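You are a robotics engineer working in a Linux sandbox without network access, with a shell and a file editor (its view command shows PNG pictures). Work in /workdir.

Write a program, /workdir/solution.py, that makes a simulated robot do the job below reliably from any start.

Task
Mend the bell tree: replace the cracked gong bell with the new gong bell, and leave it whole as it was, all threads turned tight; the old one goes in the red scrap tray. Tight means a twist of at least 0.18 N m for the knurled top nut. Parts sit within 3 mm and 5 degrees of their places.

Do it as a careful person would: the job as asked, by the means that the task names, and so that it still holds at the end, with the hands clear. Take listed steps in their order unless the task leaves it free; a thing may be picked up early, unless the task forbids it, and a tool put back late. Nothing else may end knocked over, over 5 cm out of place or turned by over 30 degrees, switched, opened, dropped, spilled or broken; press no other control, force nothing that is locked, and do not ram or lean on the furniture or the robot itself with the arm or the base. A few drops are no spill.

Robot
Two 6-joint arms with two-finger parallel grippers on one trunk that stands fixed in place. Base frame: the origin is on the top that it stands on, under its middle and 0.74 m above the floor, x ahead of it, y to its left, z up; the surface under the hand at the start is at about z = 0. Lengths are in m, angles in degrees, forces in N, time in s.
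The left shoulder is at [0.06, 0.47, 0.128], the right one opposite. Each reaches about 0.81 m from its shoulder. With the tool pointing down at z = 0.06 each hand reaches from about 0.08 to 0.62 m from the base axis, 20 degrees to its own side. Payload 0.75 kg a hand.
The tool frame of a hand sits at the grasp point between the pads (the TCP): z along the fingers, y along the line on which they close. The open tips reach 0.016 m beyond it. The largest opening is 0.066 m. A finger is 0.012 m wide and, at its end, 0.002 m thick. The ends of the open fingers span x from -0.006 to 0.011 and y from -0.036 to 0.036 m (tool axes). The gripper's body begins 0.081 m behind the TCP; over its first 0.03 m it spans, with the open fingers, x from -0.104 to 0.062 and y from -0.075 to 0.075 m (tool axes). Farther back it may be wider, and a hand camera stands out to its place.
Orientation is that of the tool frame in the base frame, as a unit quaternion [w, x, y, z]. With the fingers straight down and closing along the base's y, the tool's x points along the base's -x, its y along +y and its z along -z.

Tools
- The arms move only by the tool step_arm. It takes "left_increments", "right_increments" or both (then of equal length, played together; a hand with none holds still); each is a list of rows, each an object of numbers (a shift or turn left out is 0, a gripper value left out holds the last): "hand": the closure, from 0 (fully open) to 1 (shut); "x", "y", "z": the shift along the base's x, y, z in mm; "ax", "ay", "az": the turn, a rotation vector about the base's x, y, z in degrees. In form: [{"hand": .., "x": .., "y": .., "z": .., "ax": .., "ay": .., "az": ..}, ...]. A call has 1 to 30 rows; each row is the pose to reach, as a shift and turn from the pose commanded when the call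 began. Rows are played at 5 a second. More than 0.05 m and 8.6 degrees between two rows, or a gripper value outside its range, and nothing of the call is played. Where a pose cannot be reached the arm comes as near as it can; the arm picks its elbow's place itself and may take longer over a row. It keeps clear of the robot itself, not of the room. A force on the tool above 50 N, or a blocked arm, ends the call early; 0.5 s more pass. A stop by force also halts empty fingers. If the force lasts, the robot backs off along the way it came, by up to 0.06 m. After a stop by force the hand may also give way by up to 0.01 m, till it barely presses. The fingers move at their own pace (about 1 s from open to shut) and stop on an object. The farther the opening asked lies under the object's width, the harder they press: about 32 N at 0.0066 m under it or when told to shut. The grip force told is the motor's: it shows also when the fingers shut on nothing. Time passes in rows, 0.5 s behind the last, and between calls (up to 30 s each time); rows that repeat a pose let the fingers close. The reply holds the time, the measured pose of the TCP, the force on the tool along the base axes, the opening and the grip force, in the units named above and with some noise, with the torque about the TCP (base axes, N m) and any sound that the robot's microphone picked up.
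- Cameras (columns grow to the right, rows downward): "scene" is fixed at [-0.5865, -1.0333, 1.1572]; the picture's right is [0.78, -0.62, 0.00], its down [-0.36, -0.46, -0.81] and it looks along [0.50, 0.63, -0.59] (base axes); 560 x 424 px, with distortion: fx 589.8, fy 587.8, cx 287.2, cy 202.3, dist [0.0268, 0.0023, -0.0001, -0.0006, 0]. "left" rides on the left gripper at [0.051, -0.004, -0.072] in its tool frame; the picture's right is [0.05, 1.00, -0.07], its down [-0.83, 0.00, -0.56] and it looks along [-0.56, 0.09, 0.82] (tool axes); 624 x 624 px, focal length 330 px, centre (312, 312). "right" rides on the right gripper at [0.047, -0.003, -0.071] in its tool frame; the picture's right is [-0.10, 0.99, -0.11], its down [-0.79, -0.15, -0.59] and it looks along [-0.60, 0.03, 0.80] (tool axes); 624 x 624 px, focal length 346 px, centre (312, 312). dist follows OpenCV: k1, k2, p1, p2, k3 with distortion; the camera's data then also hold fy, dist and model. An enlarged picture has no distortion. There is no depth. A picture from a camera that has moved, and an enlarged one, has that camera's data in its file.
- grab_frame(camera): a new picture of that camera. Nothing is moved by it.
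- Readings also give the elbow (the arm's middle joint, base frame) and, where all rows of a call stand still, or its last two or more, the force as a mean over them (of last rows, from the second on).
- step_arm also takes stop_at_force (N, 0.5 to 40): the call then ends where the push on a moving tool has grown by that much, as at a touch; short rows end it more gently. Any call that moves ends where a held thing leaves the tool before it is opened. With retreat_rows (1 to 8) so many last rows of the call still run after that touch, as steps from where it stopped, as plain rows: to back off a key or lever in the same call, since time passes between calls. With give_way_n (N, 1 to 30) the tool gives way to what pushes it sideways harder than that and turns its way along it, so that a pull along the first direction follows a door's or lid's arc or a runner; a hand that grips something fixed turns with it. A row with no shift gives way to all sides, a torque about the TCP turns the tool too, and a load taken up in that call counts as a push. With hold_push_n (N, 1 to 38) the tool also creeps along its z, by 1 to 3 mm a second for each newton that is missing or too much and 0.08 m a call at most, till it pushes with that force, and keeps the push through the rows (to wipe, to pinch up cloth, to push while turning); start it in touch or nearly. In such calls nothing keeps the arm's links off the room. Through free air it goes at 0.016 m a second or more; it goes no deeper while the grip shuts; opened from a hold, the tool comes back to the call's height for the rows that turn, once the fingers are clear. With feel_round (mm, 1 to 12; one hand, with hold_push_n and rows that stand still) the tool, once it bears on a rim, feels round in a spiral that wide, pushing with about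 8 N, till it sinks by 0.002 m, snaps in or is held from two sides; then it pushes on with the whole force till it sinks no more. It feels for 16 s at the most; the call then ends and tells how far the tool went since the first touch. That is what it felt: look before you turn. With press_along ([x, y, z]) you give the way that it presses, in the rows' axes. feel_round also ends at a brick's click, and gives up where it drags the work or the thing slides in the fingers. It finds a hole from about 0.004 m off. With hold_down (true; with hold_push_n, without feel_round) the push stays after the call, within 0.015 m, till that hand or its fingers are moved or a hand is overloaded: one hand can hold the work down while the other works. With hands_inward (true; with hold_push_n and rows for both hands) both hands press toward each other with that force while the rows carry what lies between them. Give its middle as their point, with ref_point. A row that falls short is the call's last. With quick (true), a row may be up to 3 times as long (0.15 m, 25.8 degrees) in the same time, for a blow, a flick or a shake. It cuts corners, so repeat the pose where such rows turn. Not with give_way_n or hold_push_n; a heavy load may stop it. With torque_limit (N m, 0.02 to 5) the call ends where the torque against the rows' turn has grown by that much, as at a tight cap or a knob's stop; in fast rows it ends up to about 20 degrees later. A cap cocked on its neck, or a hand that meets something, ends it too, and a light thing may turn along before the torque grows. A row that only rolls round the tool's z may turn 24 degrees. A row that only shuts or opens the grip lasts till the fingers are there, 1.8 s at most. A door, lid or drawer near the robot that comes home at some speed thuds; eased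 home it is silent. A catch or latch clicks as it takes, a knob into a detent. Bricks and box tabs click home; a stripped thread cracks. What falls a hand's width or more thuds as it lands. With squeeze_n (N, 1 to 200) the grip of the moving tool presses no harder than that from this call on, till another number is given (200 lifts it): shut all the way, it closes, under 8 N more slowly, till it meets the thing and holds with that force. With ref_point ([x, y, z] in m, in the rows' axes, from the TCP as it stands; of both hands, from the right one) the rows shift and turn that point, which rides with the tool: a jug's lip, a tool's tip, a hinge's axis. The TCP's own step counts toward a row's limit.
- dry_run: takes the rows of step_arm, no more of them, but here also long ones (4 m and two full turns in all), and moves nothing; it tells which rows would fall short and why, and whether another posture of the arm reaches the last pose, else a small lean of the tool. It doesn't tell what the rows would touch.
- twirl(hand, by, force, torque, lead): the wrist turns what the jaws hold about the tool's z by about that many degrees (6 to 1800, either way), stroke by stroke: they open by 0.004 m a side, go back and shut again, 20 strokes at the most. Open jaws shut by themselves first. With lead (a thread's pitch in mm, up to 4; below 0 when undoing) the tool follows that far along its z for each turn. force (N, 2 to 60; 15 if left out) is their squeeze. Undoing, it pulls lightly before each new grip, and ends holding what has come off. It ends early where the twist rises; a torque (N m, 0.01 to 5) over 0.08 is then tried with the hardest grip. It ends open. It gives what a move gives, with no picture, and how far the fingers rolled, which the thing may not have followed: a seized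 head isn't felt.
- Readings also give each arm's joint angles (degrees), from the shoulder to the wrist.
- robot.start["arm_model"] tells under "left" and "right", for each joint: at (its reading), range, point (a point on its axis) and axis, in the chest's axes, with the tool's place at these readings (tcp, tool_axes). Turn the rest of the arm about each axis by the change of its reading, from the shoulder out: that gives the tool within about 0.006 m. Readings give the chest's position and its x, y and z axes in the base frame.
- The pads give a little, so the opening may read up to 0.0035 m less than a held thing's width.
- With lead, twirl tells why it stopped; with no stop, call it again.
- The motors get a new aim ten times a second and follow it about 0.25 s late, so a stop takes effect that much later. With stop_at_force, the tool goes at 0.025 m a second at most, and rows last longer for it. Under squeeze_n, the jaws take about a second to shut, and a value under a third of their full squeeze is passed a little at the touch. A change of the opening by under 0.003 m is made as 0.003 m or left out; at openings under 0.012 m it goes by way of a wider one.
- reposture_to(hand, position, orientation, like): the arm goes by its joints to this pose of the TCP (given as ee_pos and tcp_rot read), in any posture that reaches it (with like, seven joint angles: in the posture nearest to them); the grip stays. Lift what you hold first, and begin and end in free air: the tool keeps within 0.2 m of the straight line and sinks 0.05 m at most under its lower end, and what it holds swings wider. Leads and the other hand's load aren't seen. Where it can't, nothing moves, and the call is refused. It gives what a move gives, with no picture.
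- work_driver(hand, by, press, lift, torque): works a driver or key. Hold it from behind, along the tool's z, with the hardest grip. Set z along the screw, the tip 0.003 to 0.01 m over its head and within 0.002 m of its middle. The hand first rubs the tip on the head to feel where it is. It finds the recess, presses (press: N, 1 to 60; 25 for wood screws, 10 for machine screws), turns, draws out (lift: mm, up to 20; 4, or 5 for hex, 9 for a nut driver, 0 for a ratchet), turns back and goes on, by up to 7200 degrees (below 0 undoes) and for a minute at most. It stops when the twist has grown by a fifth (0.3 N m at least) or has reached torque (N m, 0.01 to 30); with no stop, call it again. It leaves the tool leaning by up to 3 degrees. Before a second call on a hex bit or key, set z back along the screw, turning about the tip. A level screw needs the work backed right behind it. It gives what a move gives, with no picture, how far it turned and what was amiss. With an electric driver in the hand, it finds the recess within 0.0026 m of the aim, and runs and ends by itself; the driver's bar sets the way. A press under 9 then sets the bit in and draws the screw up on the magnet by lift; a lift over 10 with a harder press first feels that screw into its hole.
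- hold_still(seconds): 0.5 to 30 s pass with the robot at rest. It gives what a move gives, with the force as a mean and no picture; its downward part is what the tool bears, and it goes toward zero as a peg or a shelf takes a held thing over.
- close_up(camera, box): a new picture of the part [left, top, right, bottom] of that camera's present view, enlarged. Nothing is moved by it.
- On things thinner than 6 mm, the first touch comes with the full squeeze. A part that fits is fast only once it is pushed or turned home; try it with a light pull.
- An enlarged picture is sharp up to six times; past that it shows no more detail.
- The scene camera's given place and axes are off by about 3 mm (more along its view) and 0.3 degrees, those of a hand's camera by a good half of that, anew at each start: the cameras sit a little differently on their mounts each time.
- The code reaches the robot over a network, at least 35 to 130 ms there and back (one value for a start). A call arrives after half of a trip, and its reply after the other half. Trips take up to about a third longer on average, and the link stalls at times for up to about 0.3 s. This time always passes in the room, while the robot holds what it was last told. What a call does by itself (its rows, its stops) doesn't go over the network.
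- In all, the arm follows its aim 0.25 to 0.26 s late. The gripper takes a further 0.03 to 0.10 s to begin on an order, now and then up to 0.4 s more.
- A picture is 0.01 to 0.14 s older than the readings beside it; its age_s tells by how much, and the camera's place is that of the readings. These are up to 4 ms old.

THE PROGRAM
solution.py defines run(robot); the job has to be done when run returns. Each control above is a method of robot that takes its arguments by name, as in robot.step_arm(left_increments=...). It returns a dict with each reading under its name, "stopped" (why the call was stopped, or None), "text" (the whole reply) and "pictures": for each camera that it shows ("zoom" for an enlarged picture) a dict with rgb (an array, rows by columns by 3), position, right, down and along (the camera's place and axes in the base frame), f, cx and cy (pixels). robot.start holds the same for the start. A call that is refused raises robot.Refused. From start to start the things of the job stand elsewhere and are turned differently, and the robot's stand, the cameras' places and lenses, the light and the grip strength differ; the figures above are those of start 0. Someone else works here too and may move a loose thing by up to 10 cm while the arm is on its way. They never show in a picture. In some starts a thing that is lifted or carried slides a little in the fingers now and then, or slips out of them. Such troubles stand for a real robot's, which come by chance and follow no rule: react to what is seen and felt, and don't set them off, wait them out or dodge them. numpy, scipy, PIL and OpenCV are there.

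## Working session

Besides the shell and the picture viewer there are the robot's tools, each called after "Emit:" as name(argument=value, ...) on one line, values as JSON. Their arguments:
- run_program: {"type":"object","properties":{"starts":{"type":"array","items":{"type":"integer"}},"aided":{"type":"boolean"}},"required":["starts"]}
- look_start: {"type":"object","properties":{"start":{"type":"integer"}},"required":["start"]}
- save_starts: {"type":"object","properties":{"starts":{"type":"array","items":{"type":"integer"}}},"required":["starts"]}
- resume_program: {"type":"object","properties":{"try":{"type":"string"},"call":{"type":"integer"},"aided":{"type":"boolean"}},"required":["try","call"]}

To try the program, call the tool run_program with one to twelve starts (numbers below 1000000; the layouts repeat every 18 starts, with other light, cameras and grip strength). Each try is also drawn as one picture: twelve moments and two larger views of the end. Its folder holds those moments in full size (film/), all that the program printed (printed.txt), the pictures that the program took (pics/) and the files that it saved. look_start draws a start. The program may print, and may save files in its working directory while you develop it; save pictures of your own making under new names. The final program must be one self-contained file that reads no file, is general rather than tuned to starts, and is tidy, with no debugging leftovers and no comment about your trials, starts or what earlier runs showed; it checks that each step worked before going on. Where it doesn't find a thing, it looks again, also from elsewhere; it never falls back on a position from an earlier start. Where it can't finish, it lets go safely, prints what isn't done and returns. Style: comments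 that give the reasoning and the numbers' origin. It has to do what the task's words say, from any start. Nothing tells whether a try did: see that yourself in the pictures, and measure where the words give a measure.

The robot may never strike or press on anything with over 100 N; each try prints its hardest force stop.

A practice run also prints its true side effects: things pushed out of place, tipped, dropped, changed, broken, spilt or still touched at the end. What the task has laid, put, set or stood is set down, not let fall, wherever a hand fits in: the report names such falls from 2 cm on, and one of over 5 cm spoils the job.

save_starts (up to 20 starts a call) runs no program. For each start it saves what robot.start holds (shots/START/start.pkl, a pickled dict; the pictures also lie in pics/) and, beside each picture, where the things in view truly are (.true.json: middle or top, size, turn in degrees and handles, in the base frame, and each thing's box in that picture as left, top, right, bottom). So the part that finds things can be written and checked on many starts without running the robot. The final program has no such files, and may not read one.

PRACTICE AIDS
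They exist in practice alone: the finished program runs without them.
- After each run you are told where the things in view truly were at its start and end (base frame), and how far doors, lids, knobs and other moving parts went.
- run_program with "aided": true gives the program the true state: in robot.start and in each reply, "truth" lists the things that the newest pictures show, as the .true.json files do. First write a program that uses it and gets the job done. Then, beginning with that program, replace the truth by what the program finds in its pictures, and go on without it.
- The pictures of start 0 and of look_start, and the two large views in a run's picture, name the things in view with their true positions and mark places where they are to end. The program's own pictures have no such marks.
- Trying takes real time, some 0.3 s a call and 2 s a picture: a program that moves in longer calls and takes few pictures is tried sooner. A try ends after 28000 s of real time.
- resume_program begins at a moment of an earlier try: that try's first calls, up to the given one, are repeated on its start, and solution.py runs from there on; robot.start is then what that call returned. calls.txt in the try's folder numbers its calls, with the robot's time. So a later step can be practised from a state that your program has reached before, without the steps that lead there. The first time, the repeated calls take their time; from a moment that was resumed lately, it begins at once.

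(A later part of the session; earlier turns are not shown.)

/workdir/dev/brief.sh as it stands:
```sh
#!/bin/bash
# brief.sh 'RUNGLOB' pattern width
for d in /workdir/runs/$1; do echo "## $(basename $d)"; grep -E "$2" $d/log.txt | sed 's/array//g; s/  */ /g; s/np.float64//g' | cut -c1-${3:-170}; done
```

Emit:
resume_program(try="027_start36", call=339, aided=true)

```text
start 36: the program ran to its end; ended at 1180 s after 247 calls; force stops 0; side effects: none; picture: runs/040_start36/film.png
truly, at the start (base frame, m): bell tree foot middle [0.26, -0.071, 0.094], turned -91.0 degrees; largest gong bell middle [0.26, -0.071, 0.054], turned -91.0 degrees; large gong bell middle [0.26, -0.071, 0.081], turned -91.0 degrees; new gong bell middle [0.273, -0.287, 0.023], turned -91.0 degrees; small gong bell middle [0.26, -0.071, 0.134], turned -91.0 degrees; smallest gong bell middle [0.26, -0.071, 0.161], turned -91.0 degrees; knurled top nut middle [0.26, -0.071, 0.197], turned -91.0 degrees; cracked gong bell middle [0.26, -0.071, 0.107], turned -91.0 degrees; red scrap tray top [0.247, 0.12, 0.006], turned -108.0 degrees; spares tray middle [0.239, -0.302, 0.008], turned -98.0 degrees; leaflet middle [0.581, -0.012, 0.132], turned -94.0 degrees
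truly, at the end (base frame, m): bell tree foot middle [0.257, -0.073, 0.094], turned -87.0 degrees; largest gong bell middle [0.257, -0.073, 0.054], turned -88.0 degrees; large gong bell middle [0.257, -0.073, 0.081], turned -88.0 degrees; new gong bell middle [0.257, -0.073, 0.107], turned -73.0 degrees; small gong bell middle [0.257, -0.073, 0.134], turned -83.0 degrees; smallest gong bell middle [0.257, -0.072, 0.161], turned -84.0 degrees; knurled top nut middle [0.257, -0.073, 0.196], turned 76.0 degrees; cracked gong bell middle [0.248, 0.126, 0.023], turned -79.0 degrees; red scrap tray top [0.247, 0.12, 0.006], turned -108.0 degrees; spares tray middle [0.239, -0.302, 0.008], turned -98.0 degrees; yellow t-shirt middle [0.41, -0.626, 0.036], its own corners (two of the hem, then the upper outer ends) [[0.413, -0.547, 0.005], [0.415, -0.62, 0.005], [0.308, -0.667, 0.005], [0.492, -0.578, 0.005]], the middle of its top edge [0.38, -0.708, 0.009], 21% lying open; clothes basket middle [0.401, -0.623, 0.042], turned 175.0 degrees; red scrap tray middle [0.247, 0.12, 0.008], turned -108.0 degrees
toppled at call 25 [0.063, -0.177, 0.01] 106 38.0
Looking again: the top nut is not where it was.
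Looking again: the top nut does not stand where it was set down.
The new bell is on the tree, the top nut is tight and the cracked bell lies in the red tray.
```

```bash
cd /workdir && grep -vE "^#[0-9]+ step" runs/040_start36/log.txt | sed 's/array//g; s/  */ /g; s/np.float64//g; s/np.True_/T/g; s/np.False_/F/g' | cut -c1-200 | head -90
```

```text
found [(0.53, T), (0.27, F), (0.1, T), (0.21, F), (0.51, T), (0.28, F)]
part top nut (0.53, ([ 1.29, -277.1 , -4.31]), ([-0., -0., 1.]))
found [(0.63, T), (0.25, F), (0.09, T), (0.21, F), (0.62, T), (0.25, F)]
part top nut (0.63, ([ 1.78, -277.03, -4.34]), ([-0., -0., 1.]))
width top nut 23.599999999999998 25.000268810132226
held 0.69 [ 1.08 -0.53 -1.58] [0.67 0.67 0.5 ] [-2.64 -0.53 18.43]
TOPPLED at call 25 {'name': 'knurled top nut', 'centre': [0.063, -0.177, 0.01], 'size': [0.025, 0.025, 0.038], 'yaw': 38.0, 'tilt': 106, 'foot_top_z': [-0.009, 0.029]}
=== step 7 after call 25 fasten top nut
approach [(0, 0, 1.0, 0.01), (30, 0, 1.0, 0.01), (0, 45, 1.0, 0.01)]
found [(0.34, T), (0.4, F), (0.17, T), (0.32, F), (0.34, T), (0.68, F)]
part top nut (0.68, ([ 48.47, -178.72, -1.66]), ([ 0.96, 0.03, -0.28]))
MISSED the top nut is not where it was
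tree 0.38 1.0 0.97 [253.02 -70.66 184.58] [-0.02 -0.01]
top top nut 0.38 0.12 height 184.46 186.44 [0. 0. 0.] [-0.02 -0. ]
found [(0.36, T), (0.65, F), (0.36, T), (0.67, F), (0.21, T), (0.26, F), (0.22, T), (0.32, F)]
part top nut (0.67, ([ 47.53, -178.45, -1.48]), ([ 0.97, 0.03, -0.24]))
found [(0.39, T), (0.4, F), (0.38, T), (0.7, F)]
part top nut (0.7, ([ 48.11, -177.73, -1.49]), ([ 0.97, 0.03, -0.24]))
approach [(-36, -91, 1.0, 0.0), (0, -91, 1.0, 0.01)]
found [(0.34, T), (0.57, F), (0.34, T), (0.58, F), (0.19, T), (0.34, F)]
part top nut (0.58, ([ 48.05, -178.41, -1.52]), ([ 0.97, 0.01, -0.23]))
found [(0.33, T), (0.59, F), (0.32, T), (0.6, F), (0.2, T), (0.27, F), (0.23, T), (0.26, F)]
part top nut (0.6, ([ 47.74, -178.52, -1.64]), ([ 0.96, 0.02, -0.28]))
width top nut 23.599999999999998 25.000268810132226
held 0.73 [-1.91 -0.32 3.85] [-0.47 0.64 -1.68] [ 7.63 -0.32 12.1 ]
spot [ 2. -276. -2.06] 59.349996900558466
held 0.78 [-0.02 -0.02 0.01] [0.22 0.04 0.81] [ 7.61 -0.34 12.11]
room 59.349996900558466
down 1.0 [-0.26 -0.84 -0.65]
down 3.0 [ 0.09 0.16 -2.57]
found [(0.3, T), (0.78, F), (0.3, T), (0.65, F), (0.31, T), (0.38, F)]
part top nut (0.78, ([ 0.02, -275.39, -4.16]), ([-0.24, 0.93, -0.27]))
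MISSED the top nut does not stand where it was set down
tree 0.38 1.0 0.97 [253. -70.71 184.55] [-0.03 -0.01]
top top nut 0.38 0.09 height 188.08 186.44 [ 0.11 -0.08 0. ] [-0.02 -0.01]
found [(0.46, T), (0.62, F), (0.19, T), (0.29, F), (0.47, T), (0.62, F)]
part top nut (0.62, ([ -1.17, -274.84, -1.48]), ([-0.25, 0.94, -0.24]))
found [(0.43, T), (0.69, F), (0.41, T), (0.71, F), (0.25, T), (0.32, F), (0.31, T), (0.64, F)]
part top nut (0.71, ([ -1. , -274.61, -1.69]), ([-0.24, 0.93, -0.28]))
approach [(-36, -3, 1.0, 0.01), (0, -3, 1.0, 0.01)]
found [(0.28, T), (0.53, F), (0.1, T), (0.23, F), (0.33, T), (0.54, F)]
part top nut (0.54, ([ -0.67, -275.65, -1.94]), ([-0.24, 0.92, -0.31]))
found [(0.32, T), (0.52, F), (0.08, T), (0.23, F), (0.32, T), (0.52, F)]
part top nut (0.52, ([ -0.08, -275.82, -1.44]), ([-0.23, 0.94, -0.26]))
width top nut 23.599999999999998 25.000268810132226
held 0.62 [-4.13 -0.47 7.16] [ 1.79 0.49 -4.11] [ 4.17 -0.47 21.56]
spot [ 95. -141. -2.06] 71.34998396635056
held 0.71 [-0.13 0.33 -0.15] [ 0.08 -0.3 -0.18] [ 4.05 -0.14 21.4 ]
room 71.34998396635056
down 1.0 [ 0.25 0.65 -1.19]
down 3.0 [ 0.91 1.07 -1.24]
found [(0.66, T), (0.57, T), (0.31, F), (0.3, T), (0.44, F)]
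part top nut (0.66, ([ 94.8 , -146.24, -3.17]), ([-0., -0., 1.]))
approach [(0, 0, 1.0, 0.01), (30, 0, 1.0, 0.01), (0, 45, 1.0, 0.01)]
found [(0.64, T), (0.3, F), (0.17, T), (0.28, F), (0.61, T), (0.32, F)]
part top nut (0.64, ([ 93.29, -146.51, -3.32]), ([0.01, 0. , 1. ]))
found [(0.67, T), (0.23, T), (0.29, F), (0.63, T), (0.33, F)]
part top nut (0.67, ([ 93.75, -146.82, -3.39]), ([-0., 0., 1.]))
width top nut 23.599999999999998 25.000268810132226
held 0.76 [ 0.09 -0.24 0.66] [-0.33 -0.18 0. ] [ 2.28 -0.24 20.71]
held 0.72 [ 0.15 0.01 -0.66] [ 0.6 -0.09 -0. ] [ 2.44 -0.23 20.06]
tree 0.4 1.05 1.0 [253.03 -71.31 183.75] [-0.03 -0.07]
held 0.77 [ 0.01 -0.05 0.48] [-0.57 0.17 0. ] [ 2.45 -0.28 20.53]
sunk top nut right 0 False [ 0.4 1.16 -2.01]
tree 0.32 0.83 0.9 [253.26 -70.66 184.71] [-0.02 0.02]
top top nut 0.32 0.75 height 185.62 186.4 [-0.12 0.05 -0. ] [-0.06 -0.03]
width top nut 23.2 25.000268810132226
tree 0.35 0.92 0.91 [253.67 -70.51 184.06] [0.01 0.06]
top top nut 0.35 0.6 height 186.05 185.62 [-0.65 0.32 -0. ] [-0.09 0.09]
width top nut 23.900000000000002 25.000268810132226
tree 0.36 0.93 0.91 [253.4 -70.62 184.21] [-0. 0.07]
top top nut 0.36 0.57 height 185.24 186.05 [-0.65 0.4 -0. ] [-0.09 0.07]
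width top nut 23.599999999999998 25.000268810132226
tree 0.35 0.93 0.91 [253.34 -70.59 184.17] [-0. 0.06]
top top nut 0.35 0.59 height 183.89 185.24 [-0.64 0.31 -0. ] [-0.06 0.03]
width top nut 23.900000000000002 25.000268810132226
tree 0.36 0.94 0.91 [253.47 -70.69 184.01] [0.01 0.07]
top top nut 0.36 0.57 height 183.05 183.89 [-0.63 0.42 -0. ] [-0.09 0.04]
width top nut 23.599999999999998 25.000268810132226
tree 0.37 0.96 0.9 [253.5 -70.67 184.16] [0. 0.07]
top top nut 0.37 0.57 height 182.16 183.05 [-0.64 0.33 -0. ] [-0.04 0.07]
width top nut 23.900000000000002 25.000268810132226
tree 0.36 0.95 0.91 [253.19 -70.76 184.03] [-0. 0.07]
top top nut 0.36 0.58 height 180.92 182.16 [-0.56 0.34 -0. ] [-0.06 0.03]
width top nut 23.599999999999998 25.000268810132226
twists [ 0.02 0.02 0.07 0.04 0.04 0.03 0.01 0.04 -0.02 -0. ]
tree 0.36 0.94 0.9 [253.42 -70.92 183.95] [-0.02 0.06]
top top nut 0.36 0.58 height 180.27 180.92 [-0.64 0.32 -0. ] [-0.06 -0.02]
width top nut 23.599999999999998 25.000268810132226
twists [ 0.02 0.02 0.07 0.04 0.04 0.03 0.01 0.04 -0.02 -0. 0.03 0.05 0.12 0.05 0.14 0.14 0.23 0.28 0.44]
```

View /workdir/runs/040_start36/film.png

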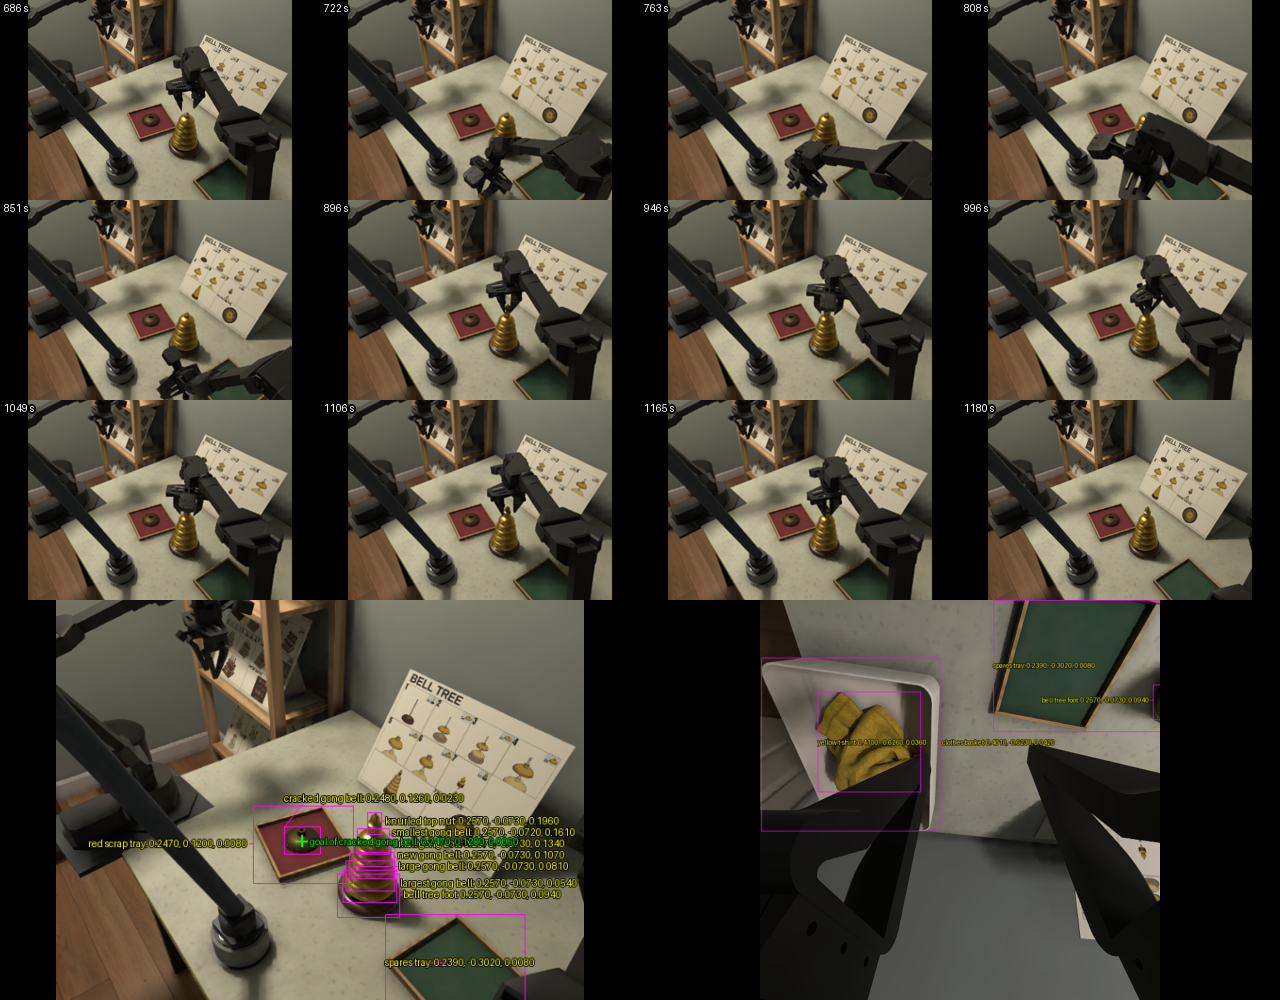

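```bash
cd /workdir && cp dev/core.py dev/old/core_040.py && cp dev/job.py dev/old/job_040.py && cat > solution.py <<'EOF'
import sys; sys.path.insert(0,'/workdir/dev'); import drv
def run(robot): drv.go(robot)
EOF
```

```text
(no output)
```

Emit:
run_program(starts=[106,107,108,109,110,111,112,113,114,115,116,117])

```text
start 106: the program ran to its end; ended at 971 s after 461 calls; force stops 0; side effects: none; picture: runs/041_start106/film.png
truly, at the start (base frame, m): bell tree foot middle [0.285, -0.023, 0.09], turned -97.0 degrees; largest gong bell middle [0.285, -0.023, 0.049], turned -97.0 degrees; large gong bell middle [0.285, -0.023, 0.077], turned -97.0 degrees; new gong bell middle [0.272, -0.238, 0.016], turned -97.0 degrees; small gong bell middle [0.285, -0.023, 0.132], turned -97.0 degrees; smallest gong bell middle [0.285, -0.023, 0.159], turned -97.0 degrees; knurled top nut middle [0.285, -0.023, 0.196], turned -97.0 degrees; cracked gong bell middle [0.285, -0.023, 0.104], turned -97.0 degrees; red scrap tray top [0.319, 0.201, -0.001], turned -140.0 degrees; red scrap tray middle [0.319, 0.201, 0.001], turned -140.0 degrees; spares tray middle [0.246, -0.264, 0.001], turned -69.0 degrees; leaflet middle [0.576, -0.176, 0.126], turned -95.0 degrees
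truly, at the end (base frame, m): bell tree foot middle [0.284, -0.024, 0.09], turned -98.0 degrees; largest gong bell middle [0.284, -0.024, 0.049], turned -98.0 degrees; large gong bell middle [0.284, -0.024, 0.077], turned -98.0 degrees; new gong bell middle [0.284, -0.024, 0.104], turned -83.0 degrees; small gong bell middle [0.284, -0.024, 0.132], turned -98.0 degrees; smallest gong bell middle [0.285, -0.024, 0.159], turned -99.0 degrees; knurled top nut middle [0.284, -0.024, 0.196], turned -19.0 degrees; cracked gong bell middle [0.325, 0.205, 0.016], turned -80.0 degrees; red scrap tray top [0.319, 0.201, -0.001], turned -140.0 degrees; yellow t-shirt middle [0.408, -0.555, 0.029], its own corners (two of the hem, then the upper outer ends) [[0.415, -0.476, -0.001], [0.412, -0.548, -0.001], [0.303, -0.589, -0.002], [0.492, -0.512, -0.002]], the middle of its top edge [0.373, -0.634, 0.002], 21% lying open; clothes basket middle [0.399, -0.55, 0.035], turned 171.0 degrees; spares tray middle [0.246, -0.264, 0.001], turned -69.0 degrees; red scrap tray middle [0.319, 0.201, 0.001], turned -140.0 degrees
The new bell is on the tree, the top nut is tight and the cracked bell lies in the red tray.

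start 107: the program ran to its end; ended at 1020 s after 469 calls; force stops 0; side effects: none; picture: runs/041_start107/film.png
truly, at the start (base frame, m): bell tree foot middle [0.224, -0.044, 0.085], turned -103.0 degrees; largest gong bell middle [0.224, -0.044, 0.045], turned -103.0 degrees; large gong bell middle [0.224, -0.044, 0.072], turned -103.0 degrees; new gong bell middle [0.19, -0.257, 0.014], turned -103.0 degrees; small gong bell middle [0.224, -0.044, 0.125], turned -103.0 degrees; smallest gong bell middle [0.224, -0.044, 0.151], turned -103.0 degrees; knurled top nut middle [0.224, -0.044, 0.187], turned -103.0 degrees; cracked gong bell middle [0.224, -0.044, 0.098], turned -103.0 degrees; red scrap tray top [0.202, 0.225, -0.003], turned -121.0 degrees; leaflet middle [0.481, -0.062, 0.124], turned -105.0 degrees; red scrap tray middle [0.202, 0.225, -0.001], turned -121.0 degrees; spares tray middle [0.21, -0.251, -0.001], turned -99.0 degrees
truly, at the end (base frame, m): bell tree foot middle [0.224, -0.045, 0.085], turned -102.0 degrees; largest gong bell middle [0.223, -0.045, 0.045], turned -103.0 degrees; large gong bell middle [0.224, -0.045, 0.072], turned -103.0 degrees; new gong bell middle [0.223, -0.046, 0.098], turned -95.0 degrees; small gong bell middle [0.224, -0.046, 0.125], turned 123.0 degrees; smallest gong bell middle [0.224, -0.046, 0.151], turned -107.0 degrees; knurled top nut middle [0.224, -0.045, 0.187], turned 170.0 degrees; cracked gong bell middle [0.21, 0.229, 0.014], turned -89.0 degrees; red scrap tray top [0.203, 0.224, -0.003], turned -121.0 degrees; yellow t-shirt middle [0.416, -0.568, 0.027], its own corners (two of the hem, then the upper outer ends) [[0.411, -0.489, -0.003], [0.419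, -0.561, -0.004], [0.318, -0.618, -0.004], [0.492, -0.513, -0.004]], the middle of its top edge [0.394, -0.652, 0.0], 20% lying open; clothes basket middle [0.407, -0.565, 0.029], turned -179.0 degrees; spares tray middle [0.21, -0.251, -0.001], turned -99.0 degrees; red scrap tray middle [0.203, 0.224, -0.001], turned -121.0 degrees
Looking again: the small bell is not where it was.
The new bell is on the tree, the top nut is tight and the cracked bell lies in the red tray.

start 108: the program ran to its end; ended at 1076 s after 509 calls; force stops 0; side effects: none; picture: runs/041_start108/film.png
truly, at the start (base frame, m): bell tree foot middle [0.26, -0.071, 0.094], turned -91.0 degrees; largest gong bell middle [0.26, -0.071, 0.054], turned -91.0 degrees; large gong bell middle [0.26, -0.071, 0.081], turned -91.0 degrees; new gong bell middle [0.273, -0.287, 0.023], turned -91.0 degrees; small gong bell middle [0.26, -0.071, 0.134], turned -91.0 degrees; smallest gong bell middle [0.26, -0.071, 0.161], turned -91.0 degrees; knurled top nut middle [0.26, -0.071, 0.197], turned -91.0 degrees; cracked gong bell middle [0.26, -0.071, 0.107], turned -91.0 degrees; red scrap tray top [0.247, 0.12, 0.006], turned -108.0 degrees; spares tray middle [0.239, -0.302, 0.008], turned -98.0 degrees; leaflet middle [0.581, -0.012, 0.132], turned -94.0 degrees
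truly, at the end (base frame, m): bell tree foot middle [0.259, -0.073, 0.094], turned -91.0 degrees; largest gong bell middle [0.259, -0.073, 0.054], turned -92.0 degrees; large gong bell middle [0.259, -0.073, 0.081], turned -92.0 degrees; new gong bell middle [0.259, -0.073, 0.107], turned -70.0 degrees; small gong bell middle [0.259, -0.073, 0.134], turned -90.0 degrees; smallest gong bell middle [0.259, -0.073, 0.161], turned -91.0 degrees; knurled top nut middle [0.259, -0.073, 0.196], turned -92.0 degrees; cracked gong bell middle [0.25, 0.122, 0.023], turned -82.0 degrees; red scrap tray top [0.247, 0.12, 0.006], turned -108.0 degrees; spares tray middle [0.239, -0.302, 0.008], turned -98.0 degrees; yellow t-shirt middle [0.41, -0.626, 0.036], its own corners (two of the hem, then the upper outer ends) [[0.413, -0.547, 0.005], [0.415, -0.62, 0.005], [0.308, -0.667, 0.005], [0.492, -0.578, 0.005]], the middle of its top edge [0.38, -0.708, 0.009], 21% lying open; clothes basket middle [0.401, -0.623, 0.042], turned 175.0 degrees; red scrap tray middle [0.247, 0.12, 0.008], turned -108.0 degrees
The new bell is on the tree, the top nut is tight and the cracked bell lies in the red tray.

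start 109: the program ran to its end; ended at 1000 s after 481 calls; force stops 0; side effects: none; picture: runs/041_start109/film.png
truly, at the start (base frame, m): bell tree foot middle [0.294, -0.103, 0.088], turned -100.0 degrees; largest gong bell middle [0.294, -0.103, 0.048], turned -100.0 degrees; large gong bell middle [0.294, -0.103, 0.075], turned -100.0 degrees; new gong bell middle [0.272, -0.318, 0.016], turned -100.0 degrees; small gong bell middle [0.294, -0.103, 0.129], turned -100.0 degrees; smallest gong bell middle [0.294, -0.103, 0.156], turned -100.0 degrees; knurled top nut middle [0.294, -0.103, 0.193], turned -100.0 degrees; cracked gong bell middle [0.294, -0.103, 0.102], turned -100.0 degrees; red scrap tray top [0.246, 0.115, -0.001], turned -89.0 degrees; spares tray middle [0.257, -0.314, 0.001], turned -101.0 degrees; leaflet middle [0.583, -0.148, 0.126], turned -87.0 degrees; red scrap tray middle [0.246, 0.115, 0.001], turned -89.0 degrees
truly, at the end (base frame, m): bell tree foot middle [0.292, -0.107, 0.088], turned -101.0 degrees; largest gong bell middle [0.292, -0.107, 0.048], turned -103.0 degrees; large gong bell middle [0.291, -0.107, 0.075], turned -103.0 degrees; new gong bell middle [0.292, -0.108, 0.102], turned -92.0 degrees; small gong bell middle [0.292, -0.108, 0.129], turned -89.0 degrees; smallest gong bell middle [0.292, -0.108, 0.156], turned -102.0 degrees; knurled top nut middle [0.292, -0.107, 0.192], turned 81.0 degrees; cracked gong bell middle [0.246, 0.123, 0.016], turned -97.0 degrees; red scrap tray top [0.246, 0.115, -0.001], turned -89.0 degrees; spares tray middle [0.257, -0.314, 0.001], turned -101.0 degrees; yellow t-shirt middle [0.469, -0.604, 0.029], its own corners (two of the hem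, then the upper outer ends) [[0.464, -0.525, -0.002], [0.473, -0.597, -0.002], [0.371, -0.654, -0.002], [0.546, -0.549, -0.002]], the middle of its top edge [0.447, -0.688, 0.002], 20% lying open; clothes basket middle [0.46, -0.601, 0.031], turned -180.0 degrees; red scrap tray middle [0.246, 0.115, 0.001], turned -89.0 degrees
Looking again: the small bell is not where it was.
The new bell is on the tree, the top nut is tight and the cracked bell lies in the red tray.

start 110: the program ran to its end; ended at 989 s after 487 calls; force stops 0; side effects: none; picture: runs/041_start110/film.png
truly, at the start (base frame, m): bell tree foot middle [0.274, 0.007, 0.086], turned -89.0 degrees; largest gong bell middle [0.274, 0.007, 0.045], turned -89.0 degrees; large gong bell middle [0.274, 0.007, 0.073], turned -89.0 degrees; new gong bell middle [0.291, -0.208, 0.013], turned -89.0 degrees; small gong bell middle [0.274, 0.007, 0.128], turned -89.0 degrees; smallest gong bell middle [0.274, 0.007, 0.155], turned -89.0 degrees; knurled top nut middle [0.274, 0.007, 0.192], turned -89.0 degrees; cracked gong bell middle [0.274, 0.007, 0.1], turned -89.0 degrees; red scrap tray top [0.258, 0.199, -0.004], turned -107.0 degrees; red scrap tray middle [0.258, 0.199, -0.002], turned -107.0 degrees; spares tray middle [0.275, -0.215, -0.002], turned -103.0 degrees; leaflet middle [0.571, -0.09, 0.123], turned -74.0 degrees
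truly, at the end (base frame, m): bell tree foot middle [0.273, 0.008, 0.086], turned -88.0 degrees; largest gong bell middle [0.273, 0.009, 0.045], turned -89.0 degrees; large gong bell middle [0.273, 0.009, 0.073], turned -89.0 degrees; new gong bell middle [0.273, 0.008, 0.1], turned -75.0 degrees; small gong bell middle [0.273, 0.008, 0.127], turned -91.0 degrees; smallest gong bell middle [0.273, 0.008, 0.155], turned -92.0 degrees; knurled top nut middle [0.273, 0.008, 0.191], turned -10.0 degrees; cracked gong bell middle [0.263, 0.203, 0.013], turned -75.0 degrees; red scrap tray top [0.258, 0.199, -0.004], turned -107.0 degrees; yellow t-shirt middle [0.529, -0.49, 0.026], its own corners (two of the hem, then the upper outer ends) [[0.516, -0.412, -0.005], [0.532, -0.483, -0.005], [0.436, -0.549, -0.005], [0.6, -0.427, -0.005]], the middle of its top edge [0.515, -0.576, -0.001], 21% lying open; spares tray middle [0.275, -0.215, -0.002], turned -103.0 degrees; clothes basket middle [0.519, -0.488, 0.028], turned -174.0 degrees; red scrap tray middle [0.258, 0.199, -0.002], turned -107.0 degrees
The new bell is on the tree, the top nut is tight and the cracked bell lies in the red tray.

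start 111: the program ran to its end; ended at 1072 s after 501 calls; force stops 0; side effects: none; picture: runs/041_start111/film.png
truly, at the start (base frame, m): bell tree foot middle [0.322, 0.093, 0.092], turned -108.0 degrees; largest gong bell middle [0.322, 0.093, 0.05], turned -108.0 degrees; large gong bell middle [0.322, 0.093, 0.078], turned -108.0 degrees; new gong bell middle [0.271, -0.116, 0.017], turned -108.0 degrees; small gong bell middle [0.322, 0.093, 0.134], turned -108.0 degrees; smallest gong bell middle [0.322, 0.093, 0.162], turned -108.0 degrees; knurled top nut middle [0.322, 0.093, 0.199], turned -108.0 degrees; cracked gong bell middle [0.322, 0.093, 0.106], turned -108.0 degrees; red scrap tray top [0.288, 0.315, 0.0], turned -94.0 degrees; red scrap tray middle [0.288, 0.315, 0.002], turned -94.0 degrees; yellow t-shirt middle [0.512, -0.469, 0.029], its own corners (two of the hem, then the upper outer ends) [[0.506, -0.39, -0.001], [0.515, -0.462, -0.001], [0.415, -0.521, -0.002], [0.588, -0.413, -0.002]], the middle of its top edge [0.491, -0.553, 0.002], 20% lying open; clothes basket middle [0.503, -0.467, 0.031], turned -179.0 degrees
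truly, at the end (base frame, m): bell tree foot middle [0.321, 0.094, 0.092], turned -108.0 degrees; largest gong bell middle [0.321, 0.094, 0.05], turned -108.0 degrees; large gong bell middle [0.321, 0.094, 0.078], turned -109.0 degrees; new gong bell middle [0.322, 0.094, 0.106], turned -116.0 degrees; small gong bell middle [0.322, 0.094, 0.134], turned -109.0 degrees; smallest gong bell middle [0.321, 0.094, 0.162], turned -96.0 degrees; knurled top nut middle [0.321, 0.094, 0.199], turned -165.0 degrees; cracked gong bell middle [0.289, 0.323, 0.017], turned -84.0 degrees; red scrap tray top [0.288, 0.315, 0.0], turned -94.0 degrees; red scrap tray middle [0.288, 0.315, 0.002], turned -94.0 degrees; yellow t-shirt middle [0.512, -0.469, 0.029], its own corners (two of the hem, then the upper outer ends) [[0.506, -0.39, -0.001], [0.515, -0.462, -0.001], [0.415, -0.521, -0.002], [0.588, -0.413, -0.002]], the middle of its top edge [0.491, -0.553, 0.002], 20% lying open; clothes basket middle [0.503, -0.467, 0.031], turned -179.0 degrees; spares tray middle [0.29, -0.138, 0.002], turned -95.0 degrees
Looking again: a part left the fingers.
The new bell is on the tree, the top nut is tight and the cracked bell lies in the red tray.

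start 112: the program ran to its end; ended at 1083 s after 503 calls; force stops 0; side effects: none; picture: runs/041_start112/film.png
truly, at the start (base frame, m): bell tree foot middle [0.257, -0.076, 0.093], turned -89.0 degrees; largest gong bell middle [0.257, -0.076, 0.053], turned -89.0 degrees; large gong bell middle [0.257, -0.076, 0.08], turned -89.0 degrees; new gong bell middle [0.277, -0.291, 0.022], turned -89.0 degrees; small gong bell middle [0.257, -0.076, 0.133], turned -89.0 degrees; smallest gong bell middle [0.257, -0.076, 0.16], turned -89.0 degrees; knurled top nut middle [0.257, -0.076, 0.195], turned -89.0 degrees; cracked gong bell middle [0.257, -0.076, 0.107], turned -89.0 degrees; red scrap tray top [0.277, 0.144, 0.006], turned -95.0 degrees; spares tray middle [0.262, -0.333, 0.008], turned -89.0 degrees; leaflet middle [0.563, -0.12, 0.132], turned -93.0 degrees
truly, at the end (base frame, m): bell tree foot middle [0.257, -0.086, 0.093], turned -93.0 degrees; largest gong bell middle [0.257, -0.087, 0.053], turned -93.0 degrees; large gong bell middle [0.257, -0.087, 0.08], turned -94.0 degrees; new gong bell middle [0.257, -0.087, 0.106], turned -69.0 degrees; small gong bell middle [0.257, -0.086, 0.133], turned -93.0 degrees; smallest gong bell middle [0.257, -0.086, 0.16], turned -91.0 degrees; knurled top nut middle [0.257, -0.086, 0.195], turned 157.0 degrees; cracked gong bell middle [0.281, 0.147, 0.022], turned -80.0 degrees; red scrap tray top [0.277, 0.144, 0.006], turned -95.0 degrees; spares tray middle [0.262, -0.333, 0.008], turned -89.0 degrees; yellow t-shirt middle [0.429, -0.607, 0.035], its own corners (two of the hem, then the upper outer ends) [[0.43, -0.528, 0.005], [0.433, -0.601, 0.005], [0.328,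 -0.65, 0.005], [0.51, -0.558, 0.005]], the middle of its top edge [0.401, -0.69, 0.009], 21% lying open; clothes basket middle [0.42, -0.604, 0.037], turned 176.0 degrees; red scrap tray middle [0.277, 0.144, 0.008], turned -95.0 degrees
Looking again: a part left the fingers.
The new bell is on the tree, the top nut is tight and the cracked bell lies in the red tray.

start 113: the program ran to its end; ended at 1039 s after 472 calls; force stops 0; side effects: none; picture: runs/041_start113/film.png
truly, at the start (base frame, m): bell tree foot middle [0.266, -0.062, 0.083], turned -88.0 degrees; largest gong bell middle [0.266, -0.062, 0.045], turned -88.0 degrees; large gong bell middle [0.266, -0.062, 0.071], turned -88.0 degrees; new gong bell middle [0.289, -0.277, 0.015], turned -88.0 degrees; small gong bell middle [0.266, -0.062, 0.122], turned -88.0 degrees; smallest gong bell middle [0.266, -0.062, 0.148], turned -88.0 degrees; knurled top nut middle [0.266, -0.062, 0.183], turned -88.0 degrees; cracked gong bell middle [0.266, -0.062, 0.096], turned -88.0 degrees; red scrap tray top [0.284, 0.151, -0.001], turned -121.0 degrees; spares tray middle [0.284, -0.263, 0.001], turned -88.0 degrees; leaflet middle [0.54, -0.042, 0.125], turned -102.0 degrees; red scrap tray middle [0.284, 0.151, 0.001], turned -121.0 degrees
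truly, at the end (base frame, m): bell tree foot middle [0.266, -0.065, 0.083], turned -89.0 degrees; largest gong bell middle [0.266, -0.065, 0.045], turned -89.0 degrees; large gong bell middle [0.266, -0.065, 0.071], turned -90.0 degrees; new gong bell middle [0.266, -0.065, 0.096], turned -72.0 degrees; small gong bell middle [0.266, -0.065, 0.122], turned -88.0 degrees; smallest gong bell middle [0.266, -0.065, 0.148], turned -89.0 degrees; knurled top nut middle [0.266, -0.065, 0.183], turned -33.0 degrees; cracked gong bell middle [0.291, 0.156, 0.015], turned -70.0 degrees; red scrap tray top [0.284, 0.151, -0.001], turned -121.0 degrees; spares tray middle [0.284, -0.263, 0.001], turned -88.0 degrees; yellow t-shirt middle [0.49, -0.551, 0.029], its own corners (two of the hem, then the upper outer ends) [[0.482, -0.472, -0.002], [0.493, -0.544, -0.002], [0.394, -0.604, -0.002], [0.565, -0.493, -0.002]], the middle of its top edge [0.471, -0.636, 0.002], 21% lying open; clothes basket middle [0.481, -0.548, 0.035], turned -178.0 degrees; red scrap tray middle [0.284, 0.151, 0.001], turned -121.0 degrees
The new bell is on the tree, the top nut is tight and the cracked bell lies in the red tray.

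start 114: the program ran to its end; ended at 1067 s after 494 calls; force stops 0; side effects: none; picture: runs/041_start114/film.png
truly, at the start (base frame, m): bell tree foot middle [0.256, -0.055, 0.092], turned -81.0 degrees; largest gong bell middle [0.256, -0.055, 0.052], turned -81.0 degrees; large gong bell middle [0.256, -0.055, 0.079], turned -81.0 degrees; new gong bell middle [0.306, -0.264, 0.02], turned -81.0 degrees; small gong bell middle [0.256, -0.055, 0.133], turned -81.0 degrees; smallest gong bell middle [0.256, -0.055, 0.16], turned -81.0 degrees; knurled top nut middle [0.256, -0.055, 0.196], turned -81.0 degrees; cracked gong bell middle [0.256, -0.055, 0.106], turned -81.0 degrees; red scrap tray top [0.257, 0.164, 0.003], turned -94.0 degrees; red scrap tray middle [0.257, 0.164, 0.005], turned -94.0 degrees; leaflet middle [0.547, -0.164, 0.13], turned -96.0 degrees; spares tray middle [0.287, -0.298, 0.005], turned -79.0 degrees
truly, at the end (base frame, m): bell tree foot middle [0.256, -0.055, 0.092], turned -80.0 degrees; largest gong bell middle [0.256, -0.055, 0.052], turned -81.0 degrees; large gong bell middle [0.256, -0.055, 0.079], turned -82.0 degrees; new gong bell middle [0.256, -0.055, 0.106], turned -57.0 degrees; small gong bell middle [0.256, -0.055, 0.133], turned -83.0 degrees; smallest gong bell middle [0.256, -0.055, 0.16], turned -83.0 degrees; knurled top nut middle [0.256, -0.055, 0.196], turned 35.0 degrees; cracked gong bell middle [0.259, 0.169, 0.02], turned -66.0 degrees; red scrap tray top [0.257, 0.164, 0.003], turned -94.0 degrees; spares tray middle [0.287, -0.298, 0.005], turned -79.0 degrees; yellow t-shirt middle [0.463, -0.583, 0.033], its own corners (two of the hem, then the upper outer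 ends) [[0.459, -0.504, 0.003], [0.466, -0.576, 0.003], [0.363, -0.631, 0.003], [0.541, -0.53, 0.003]], the middle of its top edge [0.438, -0.667, 0.006], 21% lying open; clothes basket middle [0.453, -0.58, 0.035], turned 179.0 degrees; red scrap tray middle [0.257, 0.164, 0.005], turned -94.0 degrees
The new bell is on the tree, the top nut is tight and the cracked bell lies in the red tray.

start 115: the program ran to its end; ended at 969 s after 442 calls; force stops 0; side effects: none; picture: runs/041_start115/film.png
truly, at the start (base frame, m): bell tree foot middle [0.246, -0.093, 0.082], turned -97.0 degrees; largest gong bell middle [0.246, -0.093, 0.043], turned -97.0 degrees; large gong bell middle [0.246, -0.093, 0.069], turned -97.0 degrees; new gong bell middle [0.237, -0.308, 0.013], turned -97.0 degrees; small gong bell middle [0.246, -0.093, 0.121], turned -97.0 degrees; smallest gong bell middle [0.246, -0.093, 0.147], turned -97.0 degrees; knurled top nut middle [0.246, -0.093, 0.181], turned -97.0 degrees; cracked gong bell middle [0.246, -0.093, 0.095], turned -97.0 degrees; red scrap tray top [0.209, 0.156, -0.003], turned -82.0 degrees; spares tray middle [0.256, -0.34, -0.001], turned -91.0 degrees; leaflet middle [0.526, -0.124, 0.123], turned -76.0 degrees
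truly, at the end (base frame, m): bell tree foot middle [0.247, -0.095, 0.082], turned -99.0 degrees; largest gong bell middle [0.247, -0.095, 0.043], turned -100.0 degrees; large gong bell middle [0.247, -0.095, 0.069], turned -100.0 degrees; new gong bell middle [0.247, -0.096, 0.095], turned -82.0 degrees; small gong bell middle [0.248, -0.095, 0.121], turned -101.0 degrees; smallest gong bell middle [0.247, -0.095, 0.147], turned -102.0 degrees; knurled top nut middle [0.247, -0.095, 0.181], turned -23.0 degrees; cracked gong bell middle [0.208, 0.164, 0.013], turned -92.0 degrees; red scrap tray top [0.209, 0.156, -0.003], turned -82.0 degrees; spares tray middle [0.256, -0.34, -0.001], turned -91.0 degrees; yellow t-shirt middle [0.49, -0.584, 0.026], its own corners (two of the hem, then the upper outer ends) [[0.479, -0.506, -0.004], [0.493, -0.577, -0.004], [0.396, -0.641, -0.004], [0.563, -0.523, -0.004]], the middle of its top edge [0.475, -0.669, 0.0], 20% lying open; clothes basket middle [0.481, -0.582, 0.029], turned -175.0 degrees; red scrap tray middle [0.209, 0.156, -0.001], turned -82.0 degrees
The new bell is on the tree, the top nut is tight and the cracked bell lies in the red tray.

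start 116: the program ran to its end; ended at 984 s after 466 calls; force stops 0; side effects: none; picture: runs/041_start116/film.png
truly, at the start (base frame, m): bell tree foot middle [0.224, -0.003, 0.098], turned -108.0 degrees; largest gong bell middle [0.224, -0.003, 0.056], turned -108.0 degrees; large gong bell middle [0.224, -0.003, 0.084], turned -108.0 degrees; new gong bell middle [0.17, -0.212, 0.023], turned -108.0 degrees; small gong bell middle [0.224, -0.003, 0.14], turned -108.0 degrees; smallest gong bell middle [0.224, -0.003, 0.168], turned -108.0 degrees; knurled top nut middle [0.224, -0.003, 0.206], turned -108.0 degrees; cracked gong bell middle [0.224, -0.003, 0.112], turned -108.0 degrees; red scrap tray top [0.291, 0.212, 0.005], turned -107.0 degrees; yellow t-shirt middle [0.311, -0.539, 0.034], its own corners (two of the hem, then the upper outer ends) [[0.327, -0.461, 0.005], [0.314, -0.533, 0.005], [0.203, -0.562, 0.004], [0.4, -0.505, 0.004]], the middle of its top edge [0.266, -0.615, 0.008], 21% lying open; clothes basket middle [0.303, -0.534, 0.04], turned 165.0 degrees; red scrap tray middle [0.291, 0.212, 0.007], turned -107.0 degrees; leaflet middle [0.542, -0.014, 0.132], turned -106.0 degrees; spares tray middle [0.179, -0.251, 0.007], turned -150.0 degrees
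truly, at the end (base frame, m): bell tree foot middle [0.224, -0.004, 0.098], turned -109.0 degrees; largest gong bell middle [0.224, -0.004, 0.056], turned -109.0 degrees; large gong bell middle [0.224, -0.004, 0.084], turned -110.0 degrees; new gong bell middle [0.224, -0.004, 0.112], turned -110.0 degrees; small gong bell middle [0.223, -0.004, 0.14], turned -110.0 degrees; smallest gong bell middle [0.224, -0.004, 0.168], turned -112.0 degrees; knurled top nut middle [0.224, -0.004, 0.206], turned 16.0 degrees; cracked gong bell middle [0.292, 0.212, 0.023], turned -84.0 degrees; red scrap tray top [0.291, 0.212, 0.005], turned -107.0 degrees; yellow t-shirt middle [0.311, -0.539, 0.034], its own corners (two of the hem, then the upper outer ends) [[0.327, -0.461, 0.005], [0.314, -0.533, 0.005], [0.203, -0.562, 0.004], [0.4, -0.505, 0.004]], the middle of its top edge [0.266, -0.615, 0.008], 21% lying open; clothes basket middle [0.303, -0.534, 0.04], turned 165.0 degrees; spares tray middle [0.179, -0.251, 0.007], turned -150.0 degrees; red scrap tray middle [0.291, 0.212, 0.007], turned -107.0 degrees
The new bell is on the tree, the top nut is tight and the cracked bell lies in the red tray.

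start 117: the program ran to its end; ended at 927 s after 441 calls; force stops 0; side effects: none; picture: runs/041_start117/film.png
truly, at the start (base frame, m): bell tree foot middle [0.288, -0.08, 0.093], turned -91.0 degrees; largest gong bell middle [0.288, -0.08, 0.052], turned -91.0 degrees; large gong bell middle [0.288, -0.08, 0.079], turned -91.0 degrees; new gong bell middle [0.3, -0.296, 0.021], turned -91.0 degrees; small gong bell middle [0.288, -0.08, 0.133], turned -91.0 degrees; smallest gong bell middle [0.288, -0.08, 0.16], turned -91.0 degrees; knurled top nut middle [0.288, -0.08, 0.197], turned -91.0 degrees; cracked gong bell middle [0.288, -0.08, 0.106], turned -91.0 degrees; red scrap tray top [0.239, 0.189, 0.004], turned -87.0 degrees; red scrap tray middle [0.239, 0.189, 0.006], turned -87.0 degrees; spares tray middle [0.341, -0.298, 0.006], turned -53.0 degrees; leaflet middle [0.554, -0.076, 0.13], turned -81.0 degrees
truly, at the end (base frame, m): bell tree foot middle [0.287, -0.081, 0.093], turned -91.0 degrees; largest gong bell middle [0.287, -0.081, 0.052], turned -91.0 degrees; large gong bell middle [0.288, -0.081, 0.079], turned -92.0 degrees; new gong bell middle [0.287, -0.081, 0.106], turned -69.0 degrees; small gong bell middle [0.287, -0.082, 0.133], turned -92.0 degrees; smallest gong bell middle [0.287, -0.082, 0.16], turned -91.0 degrees; knurled top nut middle [0.287, -0.081, 0.197], turned 37.0 degrees; cracked gong bell middle [0.241, 0.197, 0.021], turned -80.0 degrees; red scrap tray top [0.239, 0.189, 0.004], turned -87.0 degrees; spares tray middle [0.34, -0.298, 0.006], turned -53.0 degrees; red scrap tray middle [0.239, 0.189, 0.006], turned -87.0 degrees; yellow t-shirt middle [0.554, -0.498,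 0.034], its own corners (two of the hem, then the upper outer ends) [[0.535, -0.422, 0.003], [0.556, -0.491, 0.003], [0.466, -0.565, 0.003], [0.619, -0.431, 0.003]], the middle of its top edge [0.547, -0.585, 0.007], 20% lying open; clothes basket middle [0.544, -0.498, 0.038], turned -170.0 degrees
The new bell is on the tree, the top nut is tight and the cracked bell lies in the red tray.
```

```bash
cd /workdir && cat dev/p7.py && python3 dev/p7.py '041_*' | cut -c1-200; dev/brief.sh '041_start112' '^tree|=== step|MISSED|^sunk|^pull' 110 | awk '{print}' | head -90
```

```text
import sys,re,glob,pickle,numpy as np
sys.path.insert(0,'/workdir/dev'); import tr
for d in sorted(sum((glob.glob('/workdir/runs/'+g) for g in sys.argv[1:]),[])):
    L=open(d+'/log.txt').read().split('\n')
    idx=[i for i,l in enumerate(L) if l.startswith('twists') and len(l)>12]
    if not idx: continue
    V=tr.load(d.split('/')[-1])
    def ang(n):
        for m,tag,dd,b,ex,T in V:
            if m>n: 
                a=T['knurled top nut']; f=T['bell tree foot']; k='yaw' if 'yaw' in a else [x for x in a if 'turn' in x][0]
                return round((a[k]-f[k]+180)%360-180), round(f[k])
    print('##',d[-11:])
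    # strokes after the last 'sunk top nut'
    i0=max(i for i,l in enumerate(L) if l.startswith('sunk top nut'))
    st=None; out=[]
    for l in L[i0:]:
        if l.startswith('width'): st=[]; out.append(st)
        m=re.match(r'#(\d+) .* p \[(.*?)\] F \[(.*?)\] T \[(.*?)\] w (\S+) (\S+) r (\S+)',l)
        if m and st is not None:
            if float(m[5])>30: st=None; continue
            st.append((int(m[1]),np.array(m[2].split(),float),eval(m[4])[2],float(m[5]),float(m[7])))
    for st in out:
        if len(st)>3 and max(s[2] for s in st)>0.15:
            k=max(0,next(i for i,s in enumerate(st) if s[2]>0.1)-1)
            print('  ',ang(st[-1][0]),' '.join(f'{s[4]:.0f}:{s[2]:.2f}/{s[3]-st[0][3]:.1f}/{np.linalg.norm((s[1]-st[k][1])[:2]):.1f}' for s in st[k:]))
## 41_start106
## 041_start112
=== step 0 after call 51 take_off top nut
tree 0.5 1.17 0.95 [251.09 -77.56 183.92] [ 0.04 -0.02]
tree 0.45 1.04 0.92 [251.11 -77.32 183.57] [ 0.05 -0.08]
tree 0.42 0.98 0.9 [251.79 -77.22 183.54] [ 0.12 -0.06]
tree 0.44 1.01 0.9 [251.81 -77.31 183.59] [ 0.13 -0.06]
tree 0.41 0.95 0.91 [251.71 -77.46 183.23] [ 0.11 -0.06]
tree 0.42 0.97 0.91 [251.47 -77.5 183.15] [ 0.1 -0.05]
tree 0.4 0.93 0.91 [252.24 -78.67 182.89] [ 0.08 -0.05]
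pull 0.10656974785527851
tree 0.37 0.86 0.91 [250.86 -80.44 182.79] [ 0.04 -0.08]
pull 0.23363794792735648
tree 0.38 0.88 0.91 [251.77 -80.73 182.72] [ 0.05 -0.11]
pull 10.939792435782635
pulled 11.584011284858613
=== step 1 after call 185 take_off smallest bell
tree 0.42 0.97 1.0 [251.47 -80.8 183.82] [ 0.05 -0.08]
=== step 2 after call 204 take_off small bell
tree 0.44 1.01 1.0 [251.22 -80.73 183.65] [ 0.02 -0.06]
=== step 3 after call 224 scrap cracked bell
tree 0.47 0.91 0.58 [252.11 -80.81 183.3 ] [0.06 0.02]
=== step 4 after call 248 put_on new bell
tree 0.48 1.12 0.59 [251.4 -81.14 183.88] [0. 0.]
sunk new bell right 0 False [ 0.35 -0.37 -10.73]
tree 0.46 1.06 0.76 [251.4 -81.91 184.11] [ 0. -0.01]
=== step 5 after call 276 put_on small bell
tree 0.45 1.05 0.63 [251.12 -81.47 184.29] [-0. 0.01]
sunk small bell right 0 False [ 0.31 0.35 -5.21]
tree 0.44 1.02 0.83 [251.49 -81.83 183.92] [ 0. -0.01]
=== step 6 after call 304 put_on smallest bell
MISSED a part left the fingers
tree 0.45 1.04 0.89 [251.34 -81.96 183.82] [-0. -0.]
tree 0.49 1.13 0.72 [251.16 -81.44 183.83] [-0.01 0. ]
sunk smallest bell right 0 False [ 0.27 0.12 -10.69]
tree 0.44 1.02 0.88 [251.47 -81.87 183.85] [-0. 0.]
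=== step 7 after call 355 fasten top nut
tree 0.5 1.16 1.0 [251. -81.19 184.66] [0.01 0.03]
sunk top nut right 0 False [ 0.35 0.31 -3.41]
tree 0.39 0.9 0.91 [250.64 -80.8 183.81] [0.04 0.06]
tree 0.4 0.93 0.9 [251.84 -83.4 184.14] [ 0.04 -0.03]
tree 0.41 0.94 0.92 [251.48 -83.47 184.44] [ 0.05 -0.03]
tree 0.4 0.94 0.91 [252.78 -85.33 184.22] [ 0.05 -0.02]
tree 0.4 0.94 0.91 [252.63 -85.55 184.3 ] [ 0.05 -0.03]
tree 0.4 0.93 0.91 [252.33 -85.49 184.58] [ 0.05 -0.04]
tree 0.4 0.94 0.91 [252.29 -86.04 184.05] [ 0.04 -0.03]
tree 0.41 0.95 0.9 [251.01 -86.35 184.28] [ 0.04 -0.02]
tree 0.42 0.97 0.9 [250.89 -86.67 183.6 ] [0.06 0.07]Traceback (most recent call last):
  File "/workdir/dev/p7.py", line 26, in <module>
    print('  ',ang(st[-1][0]),' '.join(f'{s[4]:.0f}:{s[2]:.2f}/{s[3]-st[0][3]:.1f}/{np.linalg.norm((s[1]-st[k][1])[:2]):.1f}' for s in st[k:]))
               ~~~^^^^^^^^^^^
  File "/workdir/dev/p7.py", line 11, in ang
    a=T['knurled top nut']; f=T['bell tree foot']; k='yaw' if 'yaw' in a else [x for x in a if 'turn' in x][0]
      ~^^^^^^^^^^^^^^^^^^^
KeyError: 'knurled top nut'
```

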